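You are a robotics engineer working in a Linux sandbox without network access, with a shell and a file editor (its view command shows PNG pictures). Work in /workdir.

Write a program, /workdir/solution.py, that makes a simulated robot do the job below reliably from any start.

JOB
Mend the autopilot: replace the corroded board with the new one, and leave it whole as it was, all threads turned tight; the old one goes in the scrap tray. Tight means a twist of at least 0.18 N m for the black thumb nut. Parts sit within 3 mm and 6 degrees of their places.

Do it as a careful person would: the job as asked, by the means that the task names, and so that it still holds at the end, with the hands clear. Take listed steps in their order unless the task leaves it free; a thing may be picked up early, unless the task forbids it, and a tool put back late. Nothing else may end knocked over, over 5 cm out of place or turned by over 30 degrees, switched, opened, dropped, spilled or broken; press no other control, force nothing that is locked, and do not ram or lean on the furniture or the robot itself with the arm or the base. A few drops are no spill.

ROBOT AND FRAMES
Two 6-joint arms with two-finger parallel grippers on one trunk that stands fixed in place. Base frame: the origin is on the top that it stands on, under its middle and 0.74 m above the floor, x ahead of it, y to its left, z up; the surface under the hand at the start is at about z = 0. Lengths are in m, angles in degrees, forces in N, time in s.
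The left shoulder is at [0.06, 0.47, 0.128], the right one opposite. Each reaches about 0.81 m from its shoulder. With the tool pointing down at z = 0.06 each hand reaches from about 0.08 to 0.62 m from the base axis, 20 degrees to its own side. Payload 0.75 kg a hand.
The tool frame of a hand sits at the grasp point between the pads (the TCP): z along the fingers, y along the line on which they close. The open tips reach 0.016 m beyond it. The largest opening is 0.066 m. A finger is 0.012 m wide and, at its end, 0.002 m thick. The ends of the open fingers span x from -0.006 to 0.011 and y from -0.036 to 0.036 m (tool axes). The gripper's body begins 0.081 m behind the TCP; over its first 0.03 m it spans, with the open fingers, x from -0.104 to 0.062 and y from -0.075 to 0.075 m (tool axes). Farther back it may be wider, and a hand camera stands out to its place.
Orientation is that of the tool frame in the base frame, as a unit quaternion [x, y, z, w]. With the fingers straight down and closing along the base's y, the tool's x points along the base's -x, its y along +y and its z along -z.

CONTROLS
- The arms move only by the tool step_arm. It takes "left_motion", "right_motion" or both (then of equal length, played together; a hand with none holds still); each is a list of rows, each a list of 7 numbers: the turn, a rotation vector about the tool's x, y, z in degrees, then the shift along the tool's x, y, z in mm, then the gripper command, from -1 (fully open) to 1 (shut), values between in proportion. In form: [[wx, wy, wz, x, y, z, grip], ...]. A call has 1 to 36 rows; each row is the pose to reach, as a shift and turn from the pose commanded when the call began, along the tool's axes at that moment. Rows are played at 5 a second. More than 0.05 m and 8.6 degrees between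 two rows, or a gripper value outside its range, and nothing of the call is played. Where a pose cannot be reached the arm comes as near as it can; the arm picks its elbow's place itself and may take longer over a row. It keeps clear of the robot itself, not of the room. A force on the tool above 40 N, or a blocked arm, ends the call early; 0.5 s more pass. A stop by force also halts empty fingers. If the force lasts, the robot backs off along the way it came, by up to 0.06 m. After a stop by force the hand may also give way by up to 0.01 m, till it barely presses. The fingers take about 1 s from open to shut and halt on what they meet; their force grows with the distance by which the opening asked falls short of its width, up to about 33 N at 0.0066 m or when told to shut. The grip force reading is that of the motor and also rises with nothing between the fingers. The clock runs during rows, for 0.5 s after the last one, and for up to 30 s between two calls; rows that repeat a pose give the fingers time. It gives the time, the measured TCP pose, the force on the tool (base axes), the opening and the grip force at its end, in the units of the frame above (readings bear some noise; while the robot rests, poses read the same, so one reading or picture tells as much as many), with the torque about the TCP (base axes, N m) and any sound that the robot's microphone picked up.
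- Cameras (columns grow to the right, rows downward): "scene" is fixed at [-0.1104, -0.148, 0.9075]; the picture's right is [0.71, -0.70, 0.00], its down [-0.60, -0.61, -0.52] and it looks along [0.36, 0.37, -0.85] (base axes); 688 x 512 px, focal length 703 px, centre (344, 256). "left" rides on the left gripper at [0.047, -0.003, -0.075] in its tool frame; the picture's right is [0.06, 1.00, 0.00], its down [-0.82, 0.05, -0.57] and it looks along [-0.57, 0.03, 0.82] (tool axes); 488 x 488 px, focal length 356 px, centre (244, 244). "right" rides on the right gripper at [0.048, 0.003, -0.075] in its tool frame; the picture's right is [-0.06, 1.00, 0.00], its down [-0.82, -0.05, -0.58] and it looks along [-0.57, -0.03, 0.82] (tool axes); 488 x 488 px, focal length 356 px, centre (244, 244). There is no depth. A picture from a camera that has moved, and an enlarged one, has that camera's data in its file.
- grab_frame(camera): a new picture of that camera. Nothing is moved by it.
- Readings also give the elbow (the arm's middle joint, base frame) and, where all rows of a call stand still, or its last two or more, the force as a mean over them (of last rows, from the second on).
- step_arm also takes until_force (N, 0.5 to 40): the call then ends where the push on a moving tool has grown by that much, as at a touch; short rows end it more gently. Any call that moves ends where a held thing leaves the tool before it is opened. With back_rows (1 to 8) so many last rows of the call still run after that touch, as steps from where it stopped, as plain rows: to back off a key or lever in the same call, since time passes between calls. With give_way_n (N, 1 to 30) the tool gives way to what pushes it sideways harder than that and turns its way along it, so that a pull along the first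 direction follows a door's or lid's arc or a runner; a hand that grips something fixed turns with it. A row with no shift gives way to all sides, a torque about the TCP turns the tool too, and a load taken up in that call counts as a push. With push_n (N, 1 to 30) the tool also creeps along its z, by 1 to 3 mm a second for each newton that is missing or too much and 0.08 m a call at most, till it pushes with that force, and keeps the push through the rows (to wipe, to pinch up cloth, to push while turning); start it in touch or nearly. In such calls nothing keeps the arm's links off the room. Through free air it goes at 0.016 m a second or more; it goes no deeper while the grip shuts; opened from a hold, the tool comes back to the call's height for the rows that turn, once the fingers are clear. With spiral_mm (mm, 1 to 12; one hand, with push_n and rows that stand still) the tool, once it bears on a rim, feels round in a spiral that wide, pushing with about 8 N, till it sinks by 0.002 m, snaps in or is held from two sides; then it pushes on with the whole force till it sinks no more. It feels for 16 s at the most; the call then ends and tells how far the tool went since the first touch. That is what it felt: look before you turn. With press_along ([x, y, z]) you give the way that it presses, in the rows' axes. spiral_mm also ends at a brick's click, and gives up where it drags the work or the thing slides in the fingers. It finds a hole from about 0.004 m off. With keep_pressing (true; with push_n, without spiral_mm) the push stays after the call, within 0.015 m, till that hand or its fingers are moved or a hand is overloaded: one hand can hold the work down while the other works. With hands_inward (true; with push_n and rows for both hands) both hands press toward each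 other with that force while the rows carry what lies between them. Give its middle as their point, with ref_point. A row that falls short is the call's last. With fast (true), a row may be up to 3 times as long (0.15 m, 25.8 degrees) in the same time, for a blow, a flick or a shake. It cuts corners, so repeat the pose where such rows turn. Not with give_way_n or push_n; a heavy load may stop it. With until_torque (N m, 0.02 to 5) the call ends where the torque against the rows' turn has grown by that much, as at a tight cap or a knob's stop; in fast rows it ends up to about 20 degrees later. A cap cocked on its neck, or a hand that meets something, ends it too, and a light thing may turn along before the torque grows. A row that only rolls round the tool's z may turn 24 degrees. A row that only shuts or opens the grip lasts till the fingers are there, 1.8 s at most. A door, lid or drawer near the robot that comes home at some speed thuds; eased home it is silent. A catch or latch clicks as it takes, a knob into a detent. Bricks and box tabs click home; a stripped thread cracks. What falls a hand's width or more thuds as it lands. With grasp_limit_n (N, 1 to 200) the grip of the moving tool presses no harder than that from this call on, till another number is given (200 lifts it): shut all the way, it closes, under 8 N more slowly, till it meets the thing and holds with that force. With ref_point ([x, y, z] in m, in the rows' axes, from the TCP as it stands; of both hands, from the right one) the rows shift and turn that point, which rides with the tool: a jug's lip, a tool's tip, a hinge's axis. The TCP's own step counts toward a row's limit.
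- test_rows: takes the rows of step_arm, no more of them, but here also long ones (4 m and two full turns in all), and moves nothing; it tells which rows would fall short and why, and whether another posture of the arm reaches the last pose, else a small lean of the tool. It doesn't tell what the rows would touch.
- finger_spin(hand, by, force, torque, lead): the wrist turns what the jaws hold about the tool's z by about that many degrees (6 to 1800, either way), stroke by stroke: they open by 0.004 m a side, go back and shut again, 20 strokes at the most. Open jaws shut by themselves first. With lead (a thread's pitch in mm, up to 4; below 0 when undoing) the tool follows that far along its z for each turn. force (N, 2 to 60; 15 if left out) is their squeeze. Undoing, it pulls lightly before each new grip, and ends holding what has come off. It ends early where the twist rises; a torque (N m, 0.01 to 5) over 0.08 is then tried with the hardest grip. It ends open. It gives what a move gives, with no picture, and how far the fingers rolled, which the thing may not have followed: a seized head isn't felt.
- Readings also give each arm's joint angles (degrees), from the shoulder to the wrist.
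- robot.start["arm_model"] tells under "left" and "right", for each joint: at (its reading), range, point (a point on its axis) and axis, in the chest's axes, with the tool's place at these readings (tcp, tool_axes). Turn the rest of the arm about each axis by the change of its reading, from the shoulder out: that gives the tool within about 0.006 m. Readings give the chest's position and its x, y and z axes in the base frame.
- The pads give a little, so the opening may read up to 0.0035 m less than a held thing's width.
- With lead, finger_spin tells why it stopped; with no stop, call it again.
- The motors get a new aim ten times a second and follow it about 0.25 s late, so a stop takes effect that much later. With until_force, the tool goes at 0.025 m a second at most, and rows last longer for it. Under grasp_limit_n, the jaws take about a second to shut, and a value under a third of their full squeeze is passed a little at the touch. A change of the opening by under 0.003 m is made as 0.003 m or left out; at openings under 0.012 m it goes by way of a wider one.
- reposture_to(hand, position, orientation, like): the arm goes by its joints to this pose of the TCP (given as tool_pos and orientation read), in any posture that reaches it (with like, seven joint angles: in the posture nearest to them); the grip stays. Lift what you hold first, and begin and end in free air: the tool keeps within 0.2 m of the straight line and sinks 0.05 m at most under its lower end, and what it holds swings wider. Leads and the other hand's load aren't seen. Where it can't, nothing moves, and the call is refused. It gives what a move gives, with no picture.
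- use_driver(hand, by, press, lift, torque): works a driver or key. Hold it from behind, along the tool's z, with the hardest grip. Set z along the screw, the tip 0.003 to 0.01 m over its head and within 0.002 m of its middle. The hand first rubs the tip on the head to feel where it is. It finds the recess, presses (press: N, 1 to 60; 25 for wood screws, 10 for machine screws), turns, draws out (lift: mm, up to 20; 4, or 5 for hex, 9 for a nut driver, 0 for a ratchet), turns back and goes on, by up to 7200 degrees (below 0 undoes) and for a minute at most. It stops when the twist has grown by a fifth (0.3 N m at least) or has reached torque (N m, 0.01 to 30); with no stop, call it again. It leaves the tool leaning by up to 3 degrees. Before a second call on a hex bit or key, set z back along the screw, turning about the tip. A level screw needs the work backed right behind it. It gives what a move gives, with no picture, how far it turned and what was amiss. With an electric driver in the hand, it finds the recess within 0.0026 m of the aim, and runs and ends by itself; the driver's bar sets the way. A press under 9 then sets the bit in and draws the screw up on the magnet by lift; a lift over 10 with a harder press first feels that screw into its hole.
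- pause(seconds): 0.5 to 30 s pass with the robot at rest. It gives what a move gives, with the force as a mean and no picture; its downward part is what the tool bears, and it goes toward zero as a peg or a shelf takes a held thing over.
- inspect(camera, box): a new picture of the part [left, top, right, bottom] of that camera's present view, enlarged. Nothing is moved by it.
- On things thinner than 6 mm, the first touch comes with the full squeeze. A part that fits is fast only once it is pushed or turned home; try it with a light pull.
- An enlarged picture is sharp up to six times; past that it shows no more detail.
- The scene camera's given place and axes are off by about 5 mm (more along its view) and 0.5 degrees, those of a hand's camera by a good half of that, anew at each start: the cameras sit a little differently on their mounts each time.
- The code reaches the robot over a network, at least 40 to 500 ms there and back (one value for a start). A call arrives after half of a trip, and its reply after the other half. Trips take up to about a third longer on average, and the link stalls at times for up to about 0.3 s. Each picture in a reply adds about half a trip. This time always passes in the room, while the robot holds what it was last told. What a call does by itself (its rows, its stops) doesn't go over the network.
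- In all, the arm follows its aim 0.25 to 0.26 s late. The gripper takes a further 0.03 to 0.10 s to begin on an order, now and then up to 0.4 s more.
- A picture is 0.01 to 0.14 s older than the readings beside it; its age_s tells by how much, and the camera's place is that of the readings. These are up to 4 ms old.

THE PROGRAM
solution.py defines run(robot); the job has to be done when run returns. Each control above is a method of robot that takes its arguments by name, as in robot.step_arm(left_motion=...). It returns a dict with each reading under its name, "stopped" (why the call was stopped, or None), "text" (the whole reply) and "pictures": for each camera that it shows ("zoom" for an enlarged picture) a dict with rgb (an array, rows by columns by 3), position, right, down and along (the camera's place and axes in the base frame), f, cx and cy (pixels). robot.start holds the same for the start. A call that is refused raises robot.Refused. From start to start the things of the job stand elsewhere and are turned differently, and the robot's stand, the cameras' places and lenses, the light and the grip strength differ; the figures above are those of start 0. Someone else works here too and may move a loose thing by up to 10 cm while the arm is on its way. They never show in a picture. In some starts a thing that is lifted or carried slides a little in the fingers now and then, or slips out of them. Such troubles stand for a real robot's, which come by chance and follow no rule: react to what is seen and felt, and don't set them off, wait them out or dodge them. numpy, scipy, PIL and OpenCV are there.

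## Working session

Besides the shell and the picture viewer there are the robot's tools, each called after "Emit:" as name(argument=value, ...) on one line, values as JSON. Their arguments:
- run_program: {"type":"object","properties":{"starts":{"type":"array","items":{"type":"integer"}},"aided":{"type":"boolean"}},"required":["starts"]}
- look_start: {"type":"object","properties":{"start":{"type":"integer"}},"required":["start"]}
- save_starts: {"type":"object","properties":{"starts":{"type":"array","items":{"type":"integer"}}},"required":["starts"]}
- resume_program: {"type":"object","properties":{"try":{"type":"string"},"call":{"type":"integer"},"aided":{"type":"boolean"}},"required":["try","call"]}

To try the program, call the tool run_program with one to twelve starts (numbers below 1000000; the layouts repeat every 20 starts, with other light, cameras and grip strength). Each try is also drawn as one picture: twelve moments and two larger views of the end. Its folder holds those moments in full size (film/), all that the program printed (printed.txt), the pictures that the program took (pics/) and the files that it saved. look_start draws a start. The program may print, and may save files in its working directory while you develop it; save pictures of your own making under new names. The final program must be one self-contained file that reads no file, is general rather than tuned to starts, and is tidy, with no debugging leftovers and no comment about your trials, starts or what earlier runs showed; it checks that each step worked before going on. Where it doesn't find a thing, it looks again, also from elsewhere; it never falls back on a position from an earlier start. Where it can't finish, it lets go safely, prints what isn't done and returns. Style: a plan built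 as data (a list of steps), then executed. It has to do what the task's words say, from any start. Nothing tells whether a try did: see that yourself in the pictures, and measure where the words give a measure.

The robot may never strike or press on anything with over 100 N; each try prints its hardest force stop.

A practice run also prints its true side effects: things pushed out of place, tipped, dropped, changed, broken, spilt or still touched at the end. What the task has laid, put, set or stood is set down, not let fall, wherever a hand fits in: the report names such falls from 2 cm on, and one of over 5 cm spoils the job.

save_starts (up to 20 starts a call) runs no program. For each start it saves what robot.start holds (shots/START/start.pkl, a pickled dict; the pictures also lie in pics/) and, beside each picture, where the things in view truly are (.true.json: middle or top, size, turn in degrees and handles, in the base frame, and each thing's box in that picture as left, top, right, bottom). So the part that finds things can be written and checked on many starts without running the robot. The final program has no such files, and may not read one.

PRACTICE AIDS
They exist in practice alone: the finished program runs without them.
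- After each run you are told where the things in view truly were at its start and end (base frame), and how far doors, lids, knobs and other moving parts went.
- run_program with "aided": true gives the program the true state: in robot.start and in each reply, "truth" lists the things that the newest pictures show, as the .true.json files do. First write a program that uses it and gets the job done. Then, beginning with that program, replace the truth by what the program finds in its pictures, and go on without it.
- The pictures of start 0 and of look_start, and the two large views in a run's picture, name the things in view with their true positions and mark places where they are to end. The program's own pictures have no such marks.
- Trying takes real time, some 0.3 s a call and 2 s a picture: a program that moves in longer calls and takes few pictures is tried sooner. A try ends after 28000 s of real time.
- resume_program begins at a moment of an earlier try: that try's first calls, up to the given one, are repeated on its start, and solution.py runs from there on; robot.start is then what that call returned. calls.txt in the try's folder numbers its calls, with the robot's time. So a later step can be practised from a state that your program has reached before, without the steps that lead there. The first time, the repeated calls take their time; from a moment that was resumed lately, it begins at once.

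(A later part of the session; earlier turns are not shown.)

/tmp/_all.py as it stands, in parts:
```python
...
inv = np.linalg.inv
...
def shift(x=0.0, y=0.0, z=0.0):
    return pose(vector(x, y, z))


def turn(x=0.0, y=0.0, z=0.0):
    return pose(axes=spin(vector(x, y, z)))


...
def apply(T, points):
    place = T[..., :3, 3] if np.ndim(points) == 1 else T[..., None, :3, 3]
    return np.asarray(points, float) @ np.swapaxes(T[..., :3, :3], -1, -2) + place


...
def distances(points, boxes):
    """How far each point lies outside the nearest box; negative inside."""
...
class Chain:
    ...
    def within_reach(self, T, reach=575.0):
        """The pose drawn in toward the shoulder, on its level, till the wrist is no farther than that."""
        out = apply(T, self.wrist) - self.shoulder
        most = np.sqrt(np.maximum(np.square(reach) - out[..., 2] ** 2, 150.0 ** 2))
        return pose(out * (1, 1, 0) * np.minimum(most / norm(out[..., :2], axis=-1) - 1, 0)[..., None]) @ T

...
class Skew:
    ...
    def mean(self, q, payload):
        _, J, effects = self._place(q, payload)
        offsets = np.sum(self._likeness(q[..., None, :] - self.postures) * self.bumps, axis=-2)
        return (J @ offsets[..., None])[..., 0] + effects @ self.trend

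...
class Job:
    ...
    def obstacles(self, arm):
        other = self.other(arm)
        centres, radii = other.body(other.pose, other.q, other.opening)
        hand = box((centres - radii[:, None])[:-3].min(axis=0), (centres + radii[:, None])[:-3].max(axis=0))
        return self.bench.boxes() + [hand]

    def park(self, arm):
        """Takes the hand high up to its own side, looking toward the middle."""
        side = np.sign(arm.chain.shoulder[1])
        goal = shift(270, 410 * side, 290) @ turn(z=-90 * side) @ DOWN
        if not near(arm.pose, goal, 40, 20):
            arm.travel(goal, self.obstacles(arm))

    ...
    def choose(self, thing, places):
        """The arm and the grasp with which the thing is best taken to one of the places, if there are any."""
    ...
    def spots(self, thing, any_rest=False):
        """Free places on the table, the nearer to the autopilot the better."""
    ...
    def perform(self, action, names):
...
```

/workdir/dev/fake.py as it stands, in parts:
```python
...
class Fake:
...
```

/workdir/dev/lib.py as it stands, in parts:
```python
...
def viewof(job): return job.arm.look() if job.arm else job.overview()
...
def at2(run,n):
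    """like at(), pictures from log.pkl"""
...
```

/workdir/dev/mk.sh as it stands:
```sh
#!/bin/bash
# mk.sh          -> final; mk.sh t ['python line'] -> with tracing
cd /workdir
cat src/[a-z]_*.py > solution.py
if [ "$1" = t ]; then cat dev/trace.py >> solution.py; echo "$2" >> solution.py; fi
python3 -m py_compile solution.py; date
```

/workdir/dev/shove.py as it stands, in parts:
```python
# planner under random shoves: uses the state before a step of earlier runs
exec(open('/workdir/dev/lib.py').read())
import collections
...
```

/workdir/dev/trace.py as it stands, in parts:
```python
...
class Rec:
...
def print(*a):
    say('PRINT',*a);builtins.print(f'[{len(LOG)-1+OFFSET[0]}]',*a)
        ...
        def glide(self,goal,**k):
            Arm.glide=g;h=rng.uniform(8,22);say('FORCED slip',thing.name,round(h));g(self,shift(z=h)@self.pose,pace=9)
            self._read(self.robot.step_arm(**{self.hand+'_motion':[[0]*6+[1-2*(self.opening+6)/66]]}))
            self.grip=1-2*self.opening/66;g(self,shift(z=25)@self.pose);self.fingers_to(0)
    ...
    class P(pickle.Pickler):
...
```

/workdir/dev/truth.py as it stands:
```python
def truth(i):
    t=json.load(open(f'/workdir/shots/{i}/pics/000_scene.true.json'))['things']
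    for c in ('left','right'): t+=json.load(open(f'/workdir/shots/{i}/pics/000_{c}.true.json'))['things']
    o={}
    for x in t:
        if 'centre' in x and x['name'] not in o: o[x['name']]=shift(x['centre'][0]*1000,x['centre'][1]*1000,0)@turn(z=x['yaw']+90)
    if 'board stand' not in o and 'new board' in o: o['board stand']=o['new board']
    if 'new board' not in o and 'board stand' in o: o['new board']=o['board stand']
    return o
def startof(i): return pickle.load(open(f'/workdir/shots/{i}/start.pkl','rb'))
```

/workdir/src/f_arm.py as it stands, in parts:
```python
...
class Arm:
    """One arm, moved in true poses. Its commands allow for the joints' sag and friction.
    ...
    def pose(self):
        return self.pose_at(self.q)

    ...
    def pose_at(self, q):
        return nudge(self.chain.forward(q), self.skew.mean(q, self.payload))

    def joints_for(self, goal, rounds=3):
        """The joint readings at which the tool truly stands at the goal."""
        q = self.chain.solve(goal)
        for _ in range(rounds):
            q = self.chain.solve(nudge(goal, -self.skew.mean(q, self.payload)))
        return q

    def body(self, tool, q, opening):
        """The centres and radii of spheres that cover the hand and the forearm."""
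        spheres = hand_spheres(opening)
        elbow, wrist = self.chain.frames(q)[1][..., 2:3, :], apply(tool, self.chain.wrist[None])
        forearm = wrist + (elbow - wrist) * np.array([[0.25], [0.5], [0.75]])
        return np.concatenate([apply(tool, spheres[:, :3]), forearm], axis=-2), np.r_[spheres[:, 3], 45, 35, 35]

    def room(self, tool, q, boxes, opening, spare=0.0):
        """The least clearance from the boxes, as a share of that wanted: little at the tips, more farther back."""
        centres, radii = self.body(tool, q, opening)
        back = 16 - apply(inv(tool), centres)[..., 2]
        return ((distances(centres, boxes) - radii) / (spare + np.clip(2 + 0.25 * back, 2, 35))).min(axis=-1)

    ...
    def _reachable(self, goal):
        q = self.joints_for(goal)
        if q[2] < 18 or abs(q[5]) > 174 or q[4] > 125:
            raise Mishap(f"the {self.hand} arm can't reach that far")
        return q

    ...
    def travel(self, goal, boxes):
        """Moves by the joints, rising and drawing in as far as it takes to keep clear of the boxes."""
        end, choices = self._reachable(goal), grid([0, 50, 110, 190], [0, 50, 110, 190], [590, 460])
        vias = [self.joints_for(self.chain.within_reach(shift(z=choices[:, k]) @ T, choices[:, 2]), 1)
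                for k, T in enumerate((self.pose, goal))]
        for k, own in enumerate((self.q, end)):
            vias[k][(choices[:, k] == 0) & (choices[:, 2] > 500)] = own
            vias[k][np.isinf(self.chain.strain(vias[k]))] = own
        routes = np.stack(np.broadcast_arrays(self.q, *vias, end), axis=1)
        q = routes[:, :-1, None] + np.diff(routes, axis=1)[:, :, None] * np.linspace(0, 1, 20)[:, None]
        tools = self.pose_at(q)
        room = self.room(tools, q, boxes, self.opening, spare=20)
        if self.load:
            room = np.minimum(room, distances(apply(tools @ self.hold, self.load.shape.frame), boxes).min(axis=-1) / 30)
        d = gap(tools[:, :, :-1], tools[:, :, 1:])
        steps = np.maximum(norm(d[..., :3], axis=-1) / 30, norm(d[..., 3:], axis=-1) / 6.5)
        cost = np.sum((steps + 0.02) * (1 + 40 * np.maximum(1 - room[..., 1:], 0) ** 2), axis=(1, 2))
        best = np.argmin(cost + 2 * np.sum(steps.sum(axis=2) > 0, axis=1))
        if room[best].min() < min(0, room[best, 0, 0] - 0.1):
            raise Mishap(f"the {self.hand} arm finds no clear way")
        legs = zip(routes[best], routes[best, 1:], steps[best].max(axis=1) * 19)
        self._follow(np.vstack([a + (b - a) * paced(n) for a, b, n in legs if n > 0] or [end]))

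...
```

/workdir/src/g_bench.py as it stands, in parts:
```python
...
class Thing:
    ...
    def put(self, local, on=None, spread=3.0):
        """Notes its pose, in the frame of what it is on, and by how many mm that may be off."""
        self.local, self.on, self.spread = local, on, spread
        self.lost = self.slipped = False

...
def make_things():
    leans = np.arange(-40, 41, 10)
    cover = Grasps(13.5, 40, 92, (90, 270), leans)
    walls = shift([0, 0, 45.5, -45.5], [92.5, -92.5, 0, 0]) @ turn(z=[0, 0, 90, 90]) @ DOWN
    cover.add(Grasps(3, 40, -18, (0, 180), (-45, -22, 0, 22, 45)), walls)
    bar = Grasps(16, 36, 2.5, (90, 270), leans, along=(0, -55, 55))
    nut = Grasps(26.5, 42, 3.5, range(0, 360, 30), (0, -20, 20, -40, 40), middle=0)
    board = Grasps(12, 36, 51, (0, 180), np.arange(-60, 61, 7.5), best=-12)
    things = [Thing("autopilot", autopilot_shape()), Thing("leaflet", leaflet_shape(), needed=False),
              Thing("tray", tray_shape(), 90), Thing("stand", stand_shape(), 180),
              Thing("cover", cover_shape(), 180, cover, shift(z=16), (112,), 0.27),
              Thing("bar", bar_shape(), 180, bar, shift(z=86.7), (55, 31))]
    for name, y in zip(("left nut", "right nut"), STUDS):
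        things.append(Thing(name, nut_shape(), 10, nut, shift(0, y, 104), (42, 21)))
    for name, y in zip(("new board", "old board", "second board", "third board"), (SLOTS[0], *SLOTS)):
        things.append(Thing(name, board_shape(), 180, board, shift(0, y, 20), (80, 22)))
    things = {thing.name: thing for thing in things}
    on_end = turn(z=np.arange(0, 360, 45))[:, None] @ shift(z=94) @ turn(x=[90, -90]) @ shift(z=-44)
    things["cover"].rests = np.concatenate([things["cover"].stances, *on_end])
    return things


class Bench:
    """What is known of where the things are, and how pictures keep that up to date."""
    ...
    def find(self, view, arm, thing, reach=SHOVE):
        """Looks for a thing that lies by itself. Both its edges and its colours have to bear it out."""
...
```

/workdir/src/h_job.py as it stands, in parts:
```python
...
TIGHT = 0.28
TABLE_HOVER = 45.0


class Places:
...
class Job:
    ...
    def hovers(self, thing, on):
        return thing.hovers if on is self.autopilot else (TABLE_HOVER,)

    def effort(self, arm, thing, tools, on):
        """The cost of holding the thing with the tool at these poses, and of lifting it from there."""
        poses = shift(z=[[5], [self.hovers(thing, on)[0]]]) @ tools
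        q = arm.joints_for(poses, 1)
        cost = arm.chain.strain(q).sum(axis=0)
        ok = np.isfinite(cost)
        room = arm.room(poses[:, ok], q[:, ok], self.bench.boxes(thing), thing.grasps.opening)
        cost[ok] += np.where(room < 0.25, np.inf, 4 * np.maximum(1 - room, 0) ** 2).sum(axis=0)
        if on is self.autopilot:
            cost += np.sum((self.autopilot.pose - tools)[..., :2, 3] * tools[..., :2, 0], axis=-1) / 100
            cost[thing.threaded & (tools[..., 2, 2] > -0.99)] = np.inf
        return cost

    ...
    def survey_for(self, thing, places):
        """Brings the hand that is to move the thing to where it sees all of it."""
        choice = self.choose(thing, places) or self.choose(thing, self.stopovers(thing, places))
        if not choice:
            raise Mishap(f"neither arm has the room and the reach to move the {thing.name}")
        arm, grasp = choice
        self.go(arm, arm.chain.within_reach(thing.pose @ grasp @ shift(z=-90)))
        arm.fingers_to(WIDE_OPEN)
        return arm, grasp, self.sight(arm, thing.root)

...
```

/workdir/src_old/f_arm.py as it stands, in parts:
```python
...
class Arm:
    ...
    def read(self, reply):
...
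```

```bash
cd /workdir && cat dev/lib.py; ls runs/036_start206 | head -80 | tr '\n' ' '; cat src/c_view.py
```

```text
import sys,os,pickle,json,glob,time
_src=''.join(open(f).read() for f in sorted(glob.glob('/workdir/src/[a-z]_*.py')))
open('/tmp/_all.py','w').write(_src)
exec(compile(_src,'/tmp/_all.py','exec'))
from PIL import Image
np.set_printoptions(precision=2,suppress=True,linewidth=200)
def loadlog(run): return pickle.load(open(glob.glob(f'/workdir/runs/{run}*/log.pkl')[0],'rb'))
exec(open('/workdir/dev/truth.py').read())
def draw(v,scene,S=2,gain=1.0):
    im=cv2.resize(np.clip(v.tone*float(gain),0,255).astype(np.uint8),None,fx=S,fy=S,interpolation=cv2.INTER_CUBIC)
    for i,(s,T) in enumerate(scene):
        p,n,w=v.contour(s,T,[x for j,x in enumerate(scene) if j!=i],spacing=4)
        for u,ww in zip(v.project(apply(T,p)),w):
            cv2.circle(im,tuple(np.round(((u+.5)*S-.5)*16).astype(int)),int(6*S),(255,255,0) if ww>=1 else (255,0,255),-1,cv2.LINE_AA,4)
    return im
def tile(ims,out='/tmp/m.png',cols=2):
    h=max(i.shape[0] for i in ims);w=max(i.shape[1] for i in ims)
    W=np.zeros((h*((len(ims)+cols-1)//cols),w*cols,3),np.uint8)
    for k,i in enumerate(ims): W[h*(k//cols):h*(k//cols)+i.shape[0],w*(k%cols):w*(k%cols)+i.shape[1]]=i
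    Image.fromarray(W).save(out)
class Replay:
    class Refused(Exception): pass
    def __init__(s,L,i=1): s.L=L;s.i=i;s.start=L[0][2];s.last=L[0][2]
    def __getattr__(s,n):
        def f(**k):
            m,k0,r=s.L[s.i];assert m==n,(m,n,s.i);s.i+=1;return r
        return f
class OnePic:
    def __init__(s,run,n):
        d=glob.glob(f'/workdir/runs/{run}*')[0]
        calls=[int(l.split()[0]) for l in open(d+'/calls.txt') if 'grab_frame' in l]
        files=[f for f in sorted(glob.glob(d+'/pics/*.png'),key=lambda f:int(os.path.basename(f).split('_')[0])) if not os.path.basename(f).startswith('000')]
        own=looks(run);f=files[own.index(n)+len(files)-len(calls)] if len(files)>=len(calls) else files[own.index(n)]
        s.cam=f[:-4].split('_')[-1];s.pic=json.load(open(f[:-4]+'.json'));s.pic['rgb']=np.array(Image.open(f).convert('RGB'));s.dir=d
    def grab_frame(s,camera): assert camera==s.cam;return {'pictures':{camera:s.pic}}
def at(run,n):
    """job state just before picture n of the run"""
    R=OnePic(run,n)
    class U(pickle.Unpickler):
        def persistent_load(s,i): return R if i=='R' else globals()[i]
    _,job,off=U(open(f'{R.dir}/ck_look{n}.pkl','rb')).load()
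    job.off=off;job.cam=R.cam
    job.arm=dict(zip(('left','right'),job.arms)).get(job.cam)
    for t in job.bench.things.values():
        f=_FRESH[t.name];t.shape=f.shape;t.grasps=f.grasps
    return job
_FRESH=make_things()
def looks(run): return sorted(int(os.path.basename(f)[7:-4]) for f in glob.glob(f'/workdir/runs/{run}*/ck_look*.pkl'))
def viewof(job): return job.arm.look() if job.arm else job.overview()
_LOGS={}
def at2(run,n):
    """like at(), pictures from log.pkl"""
    if run not in _LOGS: _LOGS.clear();_LOGS[run]=loadlog(run)
    L=_LOGS[run];d=glob.glob(f'/workdir/runs/{run}*')[0]
    class R:
        def grab_frame(s,camera): return L[n][2]
    class U(pickle.Unpickler):
        def persistent_load(s,i): return R() if i=='R' else globals()[i]
    _,job,off=U(open(f'{d}/ck_look{n}.pkl','rb')).load()
    job.off=off;job.cam=L[n][1]['camera'];job.truth=L[n][2].get('truth',[])
    job.arm=dict(zip(('left','right'),job.arms)).get(job.cam)
    for t in job.bench.things.values():
        f=_FRESH[t.name];t.shape=f.shape;t.grasps=f.grasps
        for k,v in f.__dict__.items(): t.__dict__.setdefault(k,v)
    return job
calls.txt ck_0.pkl ck_1.pkl ck_2.pkl ck_3.pkl ck_4.pkl ck_5.pkl ck_look102.pkl ck_look103.pkl ck_look106.pkl ck_look109.pkl ck_look11.pkl ck_look121.pkl ck_look123.pkl ck_look126.pkl ck_look129.pkl ck_look135.pkl ck_look143.pkl ck_look3.pkl ck_look4.pkl ck_look47.pkl ck_look5.pkl ck_look53.pkl ck_look54.pkl ck_look57.pkl ck_look6.pkl ck_look60.pkl ck_look8.pkl ck_look96.pkl film film.png log.pkl pics printed.txt solution.py trace.txt 

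# ---------------------------------------------------------------- pictures

# Each colour's hue, how far that may be off, and its least and greatest depth.
HUES = {"red": (-3, 20, 0.6, 9.0), "pink": (15, 18, 0.22, 0.6),
        "blue": (131, 20, 0.15, 0.8), "green": (-142, 30, 0.2, 9.0)}
TABLE = grid(np.arange(-40, 520, 10), np.arange(-560, 561, 10), [0])


class View:
    """A picture with its lens, its camera's pose and the colour that the table has in this camera."""

    def __init__(self, picture, white=None):
        self.tone = np.asarray(picture["rgb"], np.float32)
        self.size = np.array(self.tone.shape[1::-1])
        self.f = float(picture["f"])
        self.centre = np.array([picture["cx"], picture["cy"]], float) - 0.5
        axes = upright([picture["right"], picture["down"], picture["along"]])
        self.pose = pose(np.array(picture["position"]) * 1000, axes)
        self.blockers, self.maps, self.free = [], {}, np.ones(self.size[::-1] + 2, bool)
        self.logs = np.log(cv2.GaussianBlur(self.tone, (0, 0), 1.0) + 6)
        if white is None:
            u, v = self.project(TABLE[self.sees(TABLE)]).astype(int).T
            light = self.logs[v, u].sum(axis=1)
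            white = np.median(self.logs[v, u][light >= np.percentile(light, 40)], axis=0)
        self.white = white

    def project(self, points):
        local = (points - self.pose[:3, 3]) @ self.pose[:3, :3]
        return local[..., :2] / np.maximum(local[..., 2:], 1.0) * self.f + self.centre

    def on_table(self, pixels):
        """Where the rays through these pixels meet the table's plane, or end far off."""
        rays = np.c_[(pixels - self.centre) / self.f, np.ones(len(pixels))] @ self.pose[:3, :3].T
        return self.pose[:3, 3] + rays * self.pose[2, 3] / np.maximum(-rays[:, 2:], 0.1)

    def sees(self, points, scene=(), border=3):
        """Which points lie in the picture, hidden neither by the fingers nor by the scene."""
        pixels, eye = self.project(points), self.pose[:3, 3]
        ok = np.all((pixels > border) & (pixels < self.size - 1 - border), axis=1)
        ok &= (points - eye) @ self.pose[:3, 2] > 10
        for shape, T in [*[(s, self.pose @ L) for s, L in self.blockers], *scene]:
            back = inv(T)
            ok[ok] = ~shape.hidden(apply(back, eye), apply(back, points[ok]))
        return ok

    def mask(self, scene):
        """From now on, colours count only where neither the fingers nor the things of the scene are."""
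        free = self.sees(self.on_table(grid(*(np.linspace(4, n - 5, 96) for n in self.size))), scene)
        self.free = np.pad(cv2.resize(free.reshape(96, 96).T.astype(np.float32), tuple(map(int, self.size))) > 0.9, 1)

    @cached_property
    def colours(self):
        """Each pixel's hue, depth of colour, lightness and warmth, all against the table."""
        red, green, blue = cv2.split((self.logs - self.white).astype(np.float32))
        hue, depth = np.degrees(np.arctan2(blue - green, red - green)), np.hypot(red - green, blue - green)
        light = (red + green + blue) / 3
        u, v = self.project(TABLE[self.sees(TABLE)]).astype(int).T
        grey = light[v, u][(depth[v, u] < 0.1) & (light[v, u] > -0.5)]
        return hue, depth, light - (np.median(grey) if len(grey) > 20 else 0.0), red - blue

    def evidence(self, colour, points):
        """Per point: 1 where it shows the colour, -1 where it shows bare table, 0 where it may be hidden."""
        if colour not in self.maps:
            hue, depth, light, warmth = self.colours
            cream = (np.minimum(light, 0.25) + 3 * warmth > 0.33) & (light > -0.15) & (depth < 0.2)
            bare = (depth < 0.12) & (light > -0.45) & ~cream
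            if colour in HUES:
                middle, width, least, most = HUES[colour]
                match = (np.abs(hue - middle) < width) & (depth > least) & (depth < most)
            else:
                black = (light < -0.6) & (depth < 0.16)
                match = {"black": black, "ink": light < -0.15, "cream": cream, "grey": bare}[colour]
            self.maps[colour] = np.pad(np.where(match, 1, -1 * bare), 1).astype(np.int8)
        u, v = np.moveaxis(np.clip(self.project(points) + 1.5, 0, self.size + 1).astype(np.int32), -1, 0)
        return self.maps[colour][v, u] * self.free[v, u]

    def agreement(self, shape, T):
        """How well the colours in view bear out that the shape stands at T, from -1 to 1."""
        marks = [self.evidence(colour, points[self.sees(points)])
                 for colour, points in ((colour, apply(T, points)) for colour, points in shape.probes.items())]
        return min((float(m.mean()) for m in marks if len(m)), default=0.0)

    def contour(self, shape, T, scene=(), spacing=5.0):
        """The visible edges as points and directions in the shape's frame, with weights."""
        eye = apply(inv(T), self.pose[:3, 3])
        start, end, first, second = shape.edges.transpose(1, 0, 2)
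        toward = unit(eye - (start + end) / 2)
        a, b = np.sum(first * toward, axis=1), np.sum(second * toward, axis=1)
        weight = np.where(a * b < 0, shape.weights[:, 1], shape.weights[:, 0] * (np.minimum(a, b) > 0.1))
        pixels = norm(self.project(apply(T, end)) - self.project(apply(T, start)), axis=1)
        total = np.r_[0, np.cumsum(np.minimum(pixels, 1500) * (weight > 0))]
        marks = np.arange(spacing / 2, total[-1], spacing)
        edge = np.searchsorted(total, marks) - 1
        ways = (end - start)[edge]
        points = start[edge] + ways * ((marks - total[edge]) / (total[edge + 1] - total[edge]))[:, None]
        ok = self.sees(apply(T, points), [(shape, T), *scene])
        return points[ok], ways[ok], weight[edge[ok]]

    def normals(self, T, points, ways):
        along = self.project(apply(T, points + 1e-3 * ways)) - self.project(apply(T, points))
        return np.c_[-along[:, 1], along[:, 0]] / (norm(along, axis=1, keepdims=True) + 1e-12)

    def steps(self, pixels, normals, reach):
        """Along each normal: the offsets of the colour steps within reach, and their strengths."""
        offsets = np.arange(-reach - 3, reach + 3.01, 0.5)
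        along = np.c_[normals[:, 1], -normals[:, 0]]
        profile = 0
        for side in (-2, -1, 0, 1, 2):
            taps = ((pixels + side * along)[:, None] + offsets[:, None] * normals[:, None]).astype(np.float32)
            profile = profile + cv2.remap(self.tone, taps[..., 0], taps[..., 1], cv2.INTER_LINEAR,
                                          borderMode=cv2.BORDER_REPLICATE) / 5
        kernel = np.arange(-5, 6) * np.exp(-np.arange(-5, 6) ** 2 / 6.0)
        kernel = (kernel / kernel[kernel > 0].sum()).astype(np.float32)
        slope = norm(cv2.filter2D(profile, -1, kernel[None]), axis=2)[:, 5:-5]
        low, mid, high = slope[:, :-2], slope[:, 1:-1], slope[:, 2:]
        peak = (mid > low) & (mid >= high)
        fine = 0.25 * (low - high) / np.minimum(low - 2 * mid + high, -1e-9)
        return offsets[6:-6] + fine * peak, mid * peak / (profile[:, 6:-6].mean(axis=2) + 24)

    @cached_property
    def edge_maps(self):
        """For twelve directions, how clearly a colour step runs across each pixel."""
        tone = cv2.GaussianBlur(np.log(self.tone + 24), (0, 0), 1.0)
        gx, gy = (cv2.Sobel(tone, -1, dx, 1 - dx, scale=0.35) for dx in (1, 0))
        xx, xy, yy = (cv2.GaussianBlur((a * b).sum(axis=2), (0, 0), 1.0) for a, b in ((gx, gx), (gx, gy), (gy, gy)))
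        maps = []
        for angle in np.arange(12) * np.pi / 12:
            c, s = float(np.cos(angle)), float(np.sin(angle))
            across = np.maximum(xx * c * c + 2 * xy * c * s + yy * s * s, 0)
            clear = np.sqrt(across) - 1.5 * np.sqrt(np.maximum(xx + yy - across, 0))
            maps.append(cv2.GaussianBlur(np.clip(clear / 0.15, 0, 1), (0, 0), 1.5))
        return maps


class Fit:
    """A shape's pose as found in a picture.

    support is the share of its edges that were seen, count is their number, and balance is
    that share among the edges that run across the level direction in which it is lowest.
    """

    def __init__(self, T, support=0.0, balance=0.0, count=0, information=np.zeros((6, 6))):
        self.pose, self.support, self.balance, self.count, self.information = T, support, balance, count, information

    @property
    def quality(self):
        return (self.support + self.balance) / 2

    @property
    def surplus(self):
        """How many more of its edges were seen than missed."""
        return self.count * (2 - 1 / max(self.support, 0.1))


def flow(view, T, points):
    """The points' pixels, and how these move with the six numbers of a nudge."""
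    world = apply(T, points)
    local = apply(inv(view.pose), world)
    lens = np.zeros((len(points), 2, 3))
    lens[:, 0, 0] = lens[:, 1, 1] = 1
    lens[:, :, 2] = -local[:, :2] / local[:, 2:]
    lens = lens * (view.f / local[:, 2])[:, None, None] @ view.pose[:3, :3].T
    return view.project(world), np.dstack([lens, np.radians(np.cross((world - T[:3, 3])[:, None], lens))])


def refine(view, shape, start, prior, covariance, scene, reaches=(7, 4, 2.5)):
    """Pulls the shape's edges onto the nearest colour steps in the view."""
    T, belief = start, inv(covariance)
    for reach in reaches:
        points, ways, weight = view.contour(shape, T, scene, spacing=4.0)
        if len(points) < 12:
            return Fit(start)
        normals = view.normals(T, points, ways)
        pixels, jacobian = flow(view, T, points)
        slope = np.einsum("ni,nij->nj", normals, jacobian)
        offset, strength = view.steps(pixels, normals, reach)
        best = np.argsort(-strength, axis=1)[:, :3]
        offset, strength = np.take_along_axis(offset, best, 1), np.take_along_axis(strength, best, 1)
        clear = np.clip((strength - 0.04) / 0.14, 0, 1)
        drift, d, rows = gap(prior, T), np.zeros(6), np.arange(len(weight))
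        for width in reach * np.array([0.7, 0.5, 0.4, 0.3, 0.25, 0.25]):
            miss = offset - (slope @ d)[:, None]
            trust = clear * (strength / (strength.max(axis=1, keepdims=True) + 1e-9)) / (1 + (miss / width) ** 2) ** 2
            pick = trust.argmax(axis=1)
            w = weight * trust[rows, pick] / max(1.0, width) ** 2
            information = (slope * w[:, None]).T @ slope
            d = np.linalg.solve(information + belief, (slope * w[:, None]).T @ offset[rows, pick] - belief @ drift)
        T = nudge(T, d)
    seen = (clear * np.exp(-(miss / 1.2) ** 2)).max(axis=1)
    angles = np.radians(np.arange(0, 180, 10))
    across = weight[:, None] * (unit(slope[:, :2] + 1e-9) @ [np.cos(angles), np.sin(angles)]) ** 2
    balance = ((seen @ across + 1) / (across.sum(axis=0) + 3)).min()
    return Fit(T, float(weight @ seen / weight.sum()), float(balance), float(weight @ seen), information)


def guesses(view, shape, prior, covariance, scene, keep=3):
    """The poses within the prior's spread at which the shape's edges meet most colour steps."""
    points, tangents, weight = view.contour(shape, prior, scene, spacing=7.0)
    if len(points) < 10:
        return []
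    root = np.linalg.cholesky(covariance)
    _, jacobian = flow(view, prior, points)
    mean = jacobian.mean(axis=0) @ root
    radius = int(np.clip(2.5 * norm(mean, 2), 4, 70))
    _, size, ways = np.linalg.svd((jacobian @ root - mean).reshape(-1, 6) / np.sqrt(len(points)), full_matrices=False)
    counts = np.minimum((2.2 * size[:3] / 3.0 + 0.5).astype(int), (7, 3, 2))
    marks = [np.arange(-n, n + 1) * 2.2 / (n + 0.5) for n in counts]
    maps = [np.pad(m, 3 * radius) for m in view.edge_maps]
    found = []
    for steps in grid(*marks):
        d = steps @ ways[:3]
        d -= np.linalg.pinv(mean, rcond=0.05) @ mean @ d
        T = nudge(prior, root @ d)
        normals = view.normals(T, points, tangents)
        pixels = np.clip(np.round(view.project(apply(T, points))).astype(int), -2 * radius, view.size + 2 * radius - 1)
        bins = np.round(np.arctan2(normals[:, 1], normals[:, 0]) / np.pi * 12).astype(int) % 12
        score = np.zeros((2 * radius + 1,) * 2, np.float32)
        for (u, v), k, w in zip(pixels + 2 * radius, bins, weight):
            score += np.float32(w) * maps[k][v:v + len(score), u:u + len(score)]
        v, u = np.unravel_index(score.argmax(), score.shape)
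        found.append((score.max(), T, np.array([u, v]) - radius))
    poses = []
    for _, T, slide in sorted(found, key=lambda item: -item[0])[:keep]:
        goal = view.project(apply(T, points)) + slide
        for _ in range(3):
            pixels, jacobian = flow(view, T, points)
            A = jacobian.reshape(-1, 6) / np.sqrt(len(points))
            b = (goal - pixels).ravel() / np.sqrt(len(points))
            T = nudge(T, np.linalg.solve(A.T @ A + inv(covariance), A.T @ b - inv(covariance) @ gap(prior, T)))
        poses.append(T)
    return poses


def locate(view, shape, prior, covariance, scene=()):
    """The best fit of the shape's edges near the prior."""
    starts = [prior, *guesses(view, shape, prior, covariance, scene)]
    fits = [refine(view, shape, T, prior, covariance, scene) for T in starts]
    best = max(fits, key=lambda fit: fit.count * fit.quality ** 2)
    return refine(view, shape, best.pose, prior, covariance, scene, reaches=(4, 2.5, 2))


def scan(view, shape, starts, places, keep=3):
    """Of all starts shifted to all places, the distinct poses at which the probes meet their colours best."""
    score = np.zeros((len(starts), len(places)))
    for colour, points in shape.probes.items():
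        for k, probes in enumerate(apply(starts, points)):
            score[k] += view.evidence(colour, places[:, None] + probes).mean(axis=1) / len(shape.probes)
    found = []
    while len(found) < keep and score.size and score.max() > 0.3:
        k, n = np.unravel_index(score.argmax(), score.shape)
        alike = np.outer(norm(gap(starts[k], starts)[:, 3:], axis=1) < 25, norm(places - places[n], axis=1) < 25)
        middle = np.nonzero(alike & (score > score.max() - 0.03))
        k = middle[0][len(middle[0]) // 2]
        found.append(pose(places[middle[1]].mean(axis=0)) @ starts[k])
        score[alike] = -1
    return found


class Patch:
    """The largest patch of a colour on the table: rays through and round it, marked by what they meet."""

    def __init__(self, view, colour, rng, count=800):
        spots = view.on_table(grid(*(np.arange(0, n, 2) for n in view.size)))
        match = (view.evidence(colour, spots) > 0) & (np.abs(spots[:, :2] - (330, 0)) < (450, 620)).all(axis=1)
        image = match.reshape((view.size + 1) // 2).astype(np.uint8)
        outlines = cv2.findContours(image, cv2.RETR_EXTERNAL, cv2.CHAIN_APPROX_SIMPLE)[0]
        hull = cv2.convexHull(max(outlines, key=cv2.contourArea, default=np.zeros((1, 1, 2), np.int32)))
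        image = cv2.fillConvexPoly(np.zeros_like(image), hull, 1)
        around = rng.normal(size=(count, 2)) * rng.choice([1.5, 6, 25], (count, 1))
        cells = np.round(rng.choice(np.argwhere(image), count) + around).astype(int)
        inside = np.pad(image, 1)[tuple(np.clip(cells + 1, 0, np.add(image.shape, 1)).T)]
        spots = view.on_table(2 * cells)
        self.view, self.eye, self.area = view, view.pose[:3, 3], 4.0 * image.sum()
        self.rays = (spots - self.eye).astype(np.float32)
        self.marks = np.where(inside, 1, view.evidence(colour, spots) - 0.4 * view.sees(spots))
        self.marks *= np.sqrt(self.area) / count

    def score(self, poses, half):
        """How well boxes of that half size cover the patch, and nothing else."""
        back = inv(poses).astype(np.float32)
        slopes = back[:, :3, :3] @ self.rays.T + 1e-6
        middle, reach = -np.float32(apply(back, self.eye))[..., None] / slopes, np.float32(half)[:, None] / abs(slopes)
        return ((middle - reach).max(axis=1) < (middle + reach).min(axis=1)) @ self.marks


def anneal(patches, half, rng, count=400):
    """The pose, however turned, at which a box that lies on or near the table explains the patches best."""
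    first = max(patches, key=lambda patch: patch.area)
    axes = Rotation.from_quat(rng.normal(size=(4 * count, 4))).as_matrix()
    heights = np.abs(axes[:, 2]) @ half + rng.exponential(20, len(axes))
    rays = rng.choice(first.rays[first.marks > 0], len(axes))
    poses = pose(first.eye + rays * ((heights - first.eye[2]) / rays[:, 2])[:, None], axes)
    for spread in np.geomspace(25, 0.7, 28):
        lowest = poses[:, 2, 3] - np.abs(poses[:, 2, :3]) @ half
        score = sum(patch.score(poses, half) for patch in patches) - 0.5 * np.maximum(np.abs(lowest - 50) - 54, 0)
        best = poses[np.argsort(0.01 * lowest - score)[:count // 10]]
        poses = np.r_[best, nudge(np.repeat(best, 9, axis=0), rng.normal(size=(9 * len(best), 6)) * spread)]
    return best[0]
```

```bash
cd /workdir && cat > /tmp/t1.py <<'EOF'
exec(open('/workdir/dev/lib.py').read())
def diag(job,arm,goal):
    boxes=job.obstacles(arm)
    end=arm._reachable(goal)
    print('q',arm.q,'end',end)
    for nm,q in (('start',arm.q),('end',end)):
        T=arm.pose_at(q);c,r=arm.body(T,q,arm.opening);back=16-apply(inv(T),c)[...,2]
        per=np.array([(distances(c,[b])-r) for b in boxes]);k,i=np.unravel_index((per/(20+np.clip(2+.25*back,2,35))).argmin(),per.shape)
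        print(nm,T[:3,3],T[:3,2],'room',arm.room(T,q,boxes,arm.opening,20),'box',k,len(boxes),boxes[k][0][:3,3],'sphere',i,per[k,i])
        if arm.load:
            per=np.array([distances(apply(T@arm.hold,arm.load.shape.frame),[b]).min() for b in boxes]);print('  load',per.min(),boxes[per.argmin()][0][:3,3])
for run,n in (('036_start206',143),('036_start207',151),('036_start211',120)):
    job=at2(run,n);cover=job.bench['cover'];v=viewof(job)
    if run.endswith('211'):
        T=[t for t in job.truth if 'cover' in t['name']];print(T)
        continue
    job.bench.find(v,job.arm,cover)
    arm,g=job.choose(cover,job.spots(cover))
    print(run);diag(job,arm,arm.chain.within_reach(cover.pose@g@shift(z=-90)))
EOF
OMP_NUM_THREADS=1 python3 /tmp/t1.py
```

```text
036_start206
q [-16.53  32.56  91.52  77.44 106.94 -32.83] end [ 63.78  26.38  90.18 -54.2   95.71 -52.71]
start [492.51 402.4  182.81] [-0.06 -1.    0.02] room 1.1570408688157057 box 17 37 [464.95 312.19  89.3 ] sphere 1 26.03341954835338
end [374.83 199.19 134.9 ] [ 0.54  0.68 -0.49] room -0.0174824336645945 box 19 37 [308.62  -4.56  92.7 ] sphere 29 -0.9090865505589143
036_start207
q [ 40.18  37.22  79.9  -49.81 111.55 -49.12] end [-41.9   29.78  93.6   47.66 109.5   40.19]
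start [445.45 353.86 121.52] [-0.01  0.93 -0.36] room -0.0544152402859626 box 13 37 [467.53 -86.75 131.57] sphere 33 -2.992838215727943
end [400.38 601.05 124.57] [-0.   -0.94 -0.34] room 1.0970884943745356 box 0 37 [   0.    0. -100.] sphere 29 57.048601707475854
[{'name': 'autopilot cover', 'centre': [0.237, -0.232, 0.049], 'size': [0.188, 0.094, 0.108], 'yaw': -29.0, 'tilt': 93, 'foot_top_z': [-0.001, 0.098]}]
```

```bash
cd /workdir && cat dev/fake.py; ls /tmp/*.py | head -50
```

```text
exec(open('/workdir/dev/lib.py').read())
class Fake:
    class Refused(Exception): pass
    def __init__(s,i):
        s.start=startof(i);s.C={h:Chain(s.start,h) for h in('left','right')}
        s.q={h:s.C[h].solve(read_pose(s.start,h)) for h in s.C}
        s.cmd={h:s.C[h].forward(s.q[h]-Arm.SAG*s.C[h].mechanics(s.q[h])[2]) for h in s.C};s.op={h:66 for h in s.C};s.width=20;s.calls=0;s.rows=0;s.path=[];s.tw=0.1;s.pics=0
    def step_arm(s,left_motion=None,right_motion=None,**k):
        h='left' if left_motion else 'right';rows=np.array(left_motion or right_motion);c=s.C[h]
        assert len(rows)<=36,len(rows)
        Ts=s.cmd[h]@pose(rows[:,3:6],spin(rows[:,:3]));d=gap(np.concatenate([[s.cmd[h]],Ts[:-1]]),Ts)
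        ang=norm(d[:,3:],axis=1);pure=np.abs(rows[:,:2]).max()==0
        assert norm(d[:,:3],axis=1).max()<50 and ang.max()<(24 if pure else 8.6),(d,)
        sl=np.array([.3,.65,.5,.12,.12,.3])
        for T in Ts:
            q=c.solve(T);q=q+Arm.SAG*c.mechanics(q)[2];s.q[h]=np.clip(s.q[h],q-sl,q+sl);s.path.append((h,s.q[h]))
        s.cmd[h]=Ts[-1];s.op[h]=max((1-rows[-1,6])*33,s.width);s.calls+=1;s.rows+=len(rows)
        r={'stopped':None,'text':'heard: snap'}
        for h in s.C:
            T=s.C[h].forward(s.q[h]);r.update({h+'_tool_pos':T[:3,3]/1000,h+'_orientation':Rotation.from_matrix(T[:3,:3]).as_quat(),h+'_joint angles':np.insert(s.q[h],2,0),h+'_opening':s.op[h]/1000,h+'_torque':[0,0,-s.tw],h+'_ft_force':[0,0,0]})
        return r
def trial(i,verbose=True,move={}):
    R=Fake(i);job=Job(R);t=truth(i);B=job.bench
    nm={'autopilot':'autopilot cover','leaflet':'leaflet','tray':'scrap tray','stand':'board stand'}
    def survey(self,*things):
        for th in things: th.put(move.get(th.name,np.eye(4))@t[nm[th.name]])
        for a in self.arms: self.park(a)
    def sight(self,arm,root): R.pics+=1
    Job.sight=sight;Job.overview=lambda s:None;Bench.refresh=lambda s,v:None;Bench.check_seat=lambda *a:None
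    Arm.lower=lambda s,g:(s.glide(g),0)[1];Arm.look=lambda s:None
    Job.comes_off=lambda s,a:a.load is None
    Job.tighten=lambda s,a,n:None
    def wrap(name,f):
        if not hasattr(Job,'_'+name): setattr(Job,'_'+name,getattr(Job,name))
        setattr(Job,name,f)
    def grip(self,arm,thing): R.width=thing.grasps.width;self._grip(arm,thing)
    wrap('grip',grip)
    out=[]
    def choose(self,thing,places):
        arm,g=self._choose(thing,places);T=thing.pose@g
        out.append(f'{thing.name}:{arm.hand[0]} lean {np.degrees(np.arcsin(g[0,2]*g[1,1]-g[1,2]*g[0,1])):.0f} y{yaw_of(g@DOWN):.0f} e{self.effort(arm,thing,T[None],thing.on)[0]:.1f}/{self.place_costs(arm,thing,g,places).min():.1f}');return arm,g
    wrap('choose',choose)
    def let_go(self,arm,local,on):
        if on is not self.autopilot: out[-1]+=f' ->({local[0,3]:.0f},{local[1,3]:.0f},{yaw_of(local):.0f})'
        self._let_go(arm,local,on)
    wrap('let_go',let_go)
    t0=time.time()
    for words,action,names in PLAN:
        if action is Job.survey: action=survey
        if action in(Job.pick_out,Job.tell_ends): continue
        try: job.perform(action,names)
        except Stuck as e: out.append(f'STUCK {words} {e}');break
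    print(i,'calls',R.calls,'rows',R.rows,'pics',R.pics,'cpu',round(time.time()-t0,1),' | '.join(out),flush=True)
    return job
if __name__=='__main__':
    for i in sys.argv[1:]: trial(int(i))
/tmp/_all.py
/tmp/a.py
/tmp/exp.py
/tmp/sil.py
/tmp/t.py
/tmp/t1.py
/tmp/t2.py
/tmp/t3.py
/tmp/t4.py
/tmp/t5.py
/tmp/t6.py
/tmp/t7.py
/tmp/t8.py
/tmp/v.py
```

```bash
cd /workdir && cat > dev/tumble.py <<'EOF'
__name__='x'
exec(open('/workdir/dev/fake.py').read())
import builtins,collections
def one(seed):
    rng=np.random.default_rng(seed);i=seed%20
    R=Fake(i);job=Job(R);t=truth(i);B=job.bench
    nm={'autopilot':'autopilot cover','leaflet':'leaflet','tray':'scrap tray','stand':'board stand'}
    for k,v in nm.items(): B[k].put(t[v])
    for a in job.arms: job.park(a)
    Job.sight=lambda *a:None;Job.overview=lambda s:None;Bench.refresh=lambda s,v:None;Bench.check_seat=lambda *a:None
    Arm.lower=lambda s,g:(s.glide(g),0)[1];Arm.look=lambda s:None
    if not hasattr(Job,'_grip'): Job._grip=Job.grip
    def grip(self,arm,thing): R.width=thing.grasps.widths[0];self._grip(arm,thing)
    Job.grip=grip
    for n in ('left nut','right nut'):
        sp=job.spots(B[n]);B[n].put(sp.poses[sp.costs.argmin()])
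    cover=B['cover'];cover.put(None);fr=cover.shape.frame
    while True:
        kind=rng.choice(3,p=[.55,.4,.05])
        Rr=[turn(y=rng.choice([90,-90])),turn(y=rng.choice([152,-152])),turn(x=90)][kind]
        T=turn(z=rng.uniform(0,360))@Rr;P=apply(T,fr);a=rng.uniform(0,2*np.pi);r=rng.uniform(100,320)
        T=shift(*(B.autopilot.pose[:2,3]+r*np.array([np.cos(a),np.sin(a)])-P[:,:2].mean(0)),-P[:,2].min())@T
        if distances(apply(T,fr),B.boxes(cover)[1:]).min()>3 and -60<apply(T,(0,0,44))[0]<600: break
    cover.put(T);msgs=[];globals()['print']=lambda m:msgs.append(m.strip());t0=time.time();ok=True
    n=[0];old=Job.let_go
    def let_go(s,*a): n[0]+=1;old(s,*a)
    Job.let_go=let_go
    try: job.perform(Job.lay_aside,['cover'])
    except Stuck: ok=False
    Job.let_go=old
    return seed,ok,kind,n[0],apply(T,(0,0,44))[:2].round(),dict(collections.Counter(msgs)),round(time.time()-t0)
if len(sys.argv)>1:
    import multiprocessing as mp
    seeds=range(int(sys.argv[1]),int(sys.argv[2])) if len(sys.argv)==3 else [int(a) for a in sys.argv[1:] if a!='-']
    res=[]
    for sd in seeds:
        r=one(sd);builtins.print(*r,flush=True)
EOF
nproc; for k in 0 1 2 3; do OMP_NUM_THREADS=1 timeout 500 python3 dev/tumble.py $((k*20)) $((k*20+20)) > /tmp/tb$k.txt 2>&1 & done; wait; cat /tmp/tb?.txt | grep -c True; cat /tmp/tb?.txt | grep -v "{}" | cut -c1-200
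```

```text
2
16
2 False 0 0 [ 506. -186.] {'neither arm has the room and the reach to move the cover': 8} 77
3 True 0 2 [  75. -131.] {'the right arm finds no clear way': 1} 30
4 False 1 1 [ 442. -259.] {'the right arm finds no clear way': 8} 32
6 False 1 1 [358. 219.] {'the left arm finds no clear way': 8} 30
7 False 1 1 [237.  59.] {'the left arm finds no clear way': 8} 27
9 False 0 0 [ 475. -276.] {'neither arm has the room and the reach to move the cover': 8} 52
21 False 0 0 [394. 278.] {"the left arm can't reach that far": 8} 92
22 False 1 1 [151. 218.] {'the left arm finds no clear way': 8} 29
24 False 0 0 [126.  36.] {'neither arm has the room and the reach to move the cover': 8} 79
25 False 0 0 [157.  65.] {'neither arm has the room and the reach to move the cover': 8} 98
26 False 0 0 [178. -21.] {'neither arm has the room and the reach to move the cover': 8} 77
40 False 0 0 [194.   4.] {'neither arm has the room and the reach to move the cover': 8} 96
41 False 0 0 [453. 258.] {'neither arm has the room and the reach to move the cover': 8} 91
43 False 1 1 [ 426. -195.] {'the right arm finds no clear way': 8} 35
45 False 1 1 [441. -52.] {'the right arm finds no clear way': 8} 36
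46 False 1 1 [  91. -217.] {'the right arm finds no clear way': 8} 29
47 False 1 1 [ 307. -313.] {'the right arm finds no clear way': 8} 25
48 False 1 1 [312. 181.] {'the left arm finds no clear way': 8} 39
60 False 1 1 [ 408. -176.] {'the right arm finds no clear way': 8} 37
62 False 1 1 [ 434. -138.] {'the right arm finds no clear way': 8} 28
63 False 0 0 [ 341. -279.] {"the right arm can't reach that far": 8} 104
67 False 1 1 [294. 157.] {'the left arm finds no clear way': 8} 27
69 True 0 2 [ 177. -151.] {'the left arm finds no clear way': 2} 28
70 False 1 1 [ 151. -128.] {'the right arm finds no clear way': 2, "the right arm can't reach that far": 6} 23
```

```bash
cd /workdir && python3 - <<'EOF'
import re
p='src/f_arm.py';s=open(p).read()
old="""            vias[k][(choices[:, k] == 0) & (choices[:, 2] > 500)] = own
            vias[k][np.isinf(self.chain.strain(vias[k]))] = own
"""
new="""            vias[k][(choices[:, k] == 0) & (choices[:, 2] > 500)] = own
            beyond = np.isinf(self.chain.strain(vias[k]))
            vias[k][beyond] = own - np.outer(choices[beyond, k] / 5, (0, 1, 0, 0, 0, 0))
"""
assert old in s;open(p,'w').write(s.replace(old,new))
p='src/h_job.py';s=open(p).read()
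old=s[s.index("    def effort("):s.index("        if on is self.autopilot:\n            cost +=")]
new='''    def effort(self, arm, thing, tools, on):
        """The cost of holding the thing with the tool at these poses, of lifting it, and of the way to it."""
        poses = shift(z=[[5], [self.hovers(thing, on)[0]]]) @ tools
        poses = np.concatenate([poses, arm.chain.within_reach(tools[None] @ STAND_OFF)])
        q = arm.joints_for(poses, 1)
        strain = arm.chain.strain(q)
        cost, ok = np.full(len(tools), np.inf), np.isfinite(strain).all(axis=0)
        room = arm.room(poses[:, ok], q[:, ok], self.bench.boxes(thing), thing.grasps.opening)
        costs = strain[:, ok] + 4 * np.maximum(1 - room, 0) ** 2
        cost[ok] = np.where(room.min(axis=0) < 0.25, np.inf, costs[:2].sum(axis=0))
'''
s=s.replace(old,new).replace("TABLE_HOVER = 45.0\n","TABLE_HOVER = 45.0\nSTAND_OFF = shift(z=-90)\n").replace("thing.pose @ grasp @ shift(z=-90)","thing.pose @ grasp @ STAND_OFF")
open(p,'w').write(s)
EOF
cat > /tmp/tb.sh <<'EOF'
cd /workdir
OMP_NUM_THREADS=1 timeout 560 python3 dev/tumble.py - $1 > /tmp/tb0.txt 2>&1 &
OMP_NUM_THREADS=1 timeout 560 python3 dev/tumble.py - $2 > /tmp/tb1.txt 2>&1 &
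wait; cat /tmp/tb[01].txt | cut -c1-200
EOF
sed -i 's/if len(sys.argv)==3 else/if sys.argv[1]!="-" else/' dev/tumble.py
bash /tmp/tb.sh "3 4 6 7 22 43 45 46 21" "47 48 60 62 67 69 70 63"
```

```text
3 True 0 2 [  75. -131.] {} 17
4 True 1 2 [ 442. -259.] {} 14
6 True 1 2 [358. 219.] {} 14
7 True 1 2 [237.  59.] {} 12
22 True 1 2 [151. 218.] {} 13
43 True 1 2 [ 426. -195.] {} 17
45 True 1 2 [441. -52.] {} 18
46 True 1 2 [  91. -217.] {} 14
21 False 0 0 [394. 278.] {'neither arm has the room and the reach to move the cover': 8} 52
47 True 1 2 [ 307. -313.] {} 12
48 True 1 2 [312. 181.] {} 21
60 True 1 2 [ 408. -176.] {} 15
62 True 1 2 [ 434. -138.] {} 12
67 True 1 2 [294. 157.] {} 12
69 True 0 2 [ 177. -151.] {} 9
70 True 1 2 [ 151. -128.] {} 14
63 False 0 0 [ 341. -279.] {'neither arm has the room and the reach to move the cover': 8} 60
```

```bash
cd /workdir && sed -i 's/^def one(seed):/TRIES=3\ndef one(seed):/' dev/tumble.py && bash /tmp/tb.sh "$(seq -s ' ' 100 130)" "$(seq -s ' ' 140 170)" > /tmp/o.txt; grep -c True /tmp/o.txt; grep -v "{}" /tmp/o.txt
```

```text
45
105 False 0 0 [129. -12.] {'neither arm has the room and the reach to move the cover': 3} 24
107 False 0 0 [ 238. -331.] {'neither arm has the room and the reach to move the cover': 3} 16
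116 False 0 0 [ -10. -165.] {'neither arm has the room and the reach to move the cover': 3} 13
146 False 0 0 [141.  93.] {'neither arm has the room and the reach to move the cover': 3} 19
147 False 2 0 [ -39. -192.] {'the left arm finds no clear way': 3} 2
149 False 0 0 [ 298. -189.] {'neither arm has the room and the reach to move the cover': 3} 12
153 False 0 0 [ 100. -129.] {'neither arm has the room and the reach to move the cover': 3} 22
156 False 0 0 [  72. -244.] {'neither arm has the room and the reach to move the cover': 3} 14
162 False 0 0 [ 456. -136.] {'neither arm has the room and the reach to move the cover': 3} 17
165 False 0 0 [ 81. 216.] {'neither arm has the room and the reach to move the cover': 3} 25
```

```bash
cd /workdir && bash dev/mk.sh t 'DROP={"cover":1};ROWS=(4,9)'
```

```text
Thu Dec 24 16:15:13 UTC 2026
```

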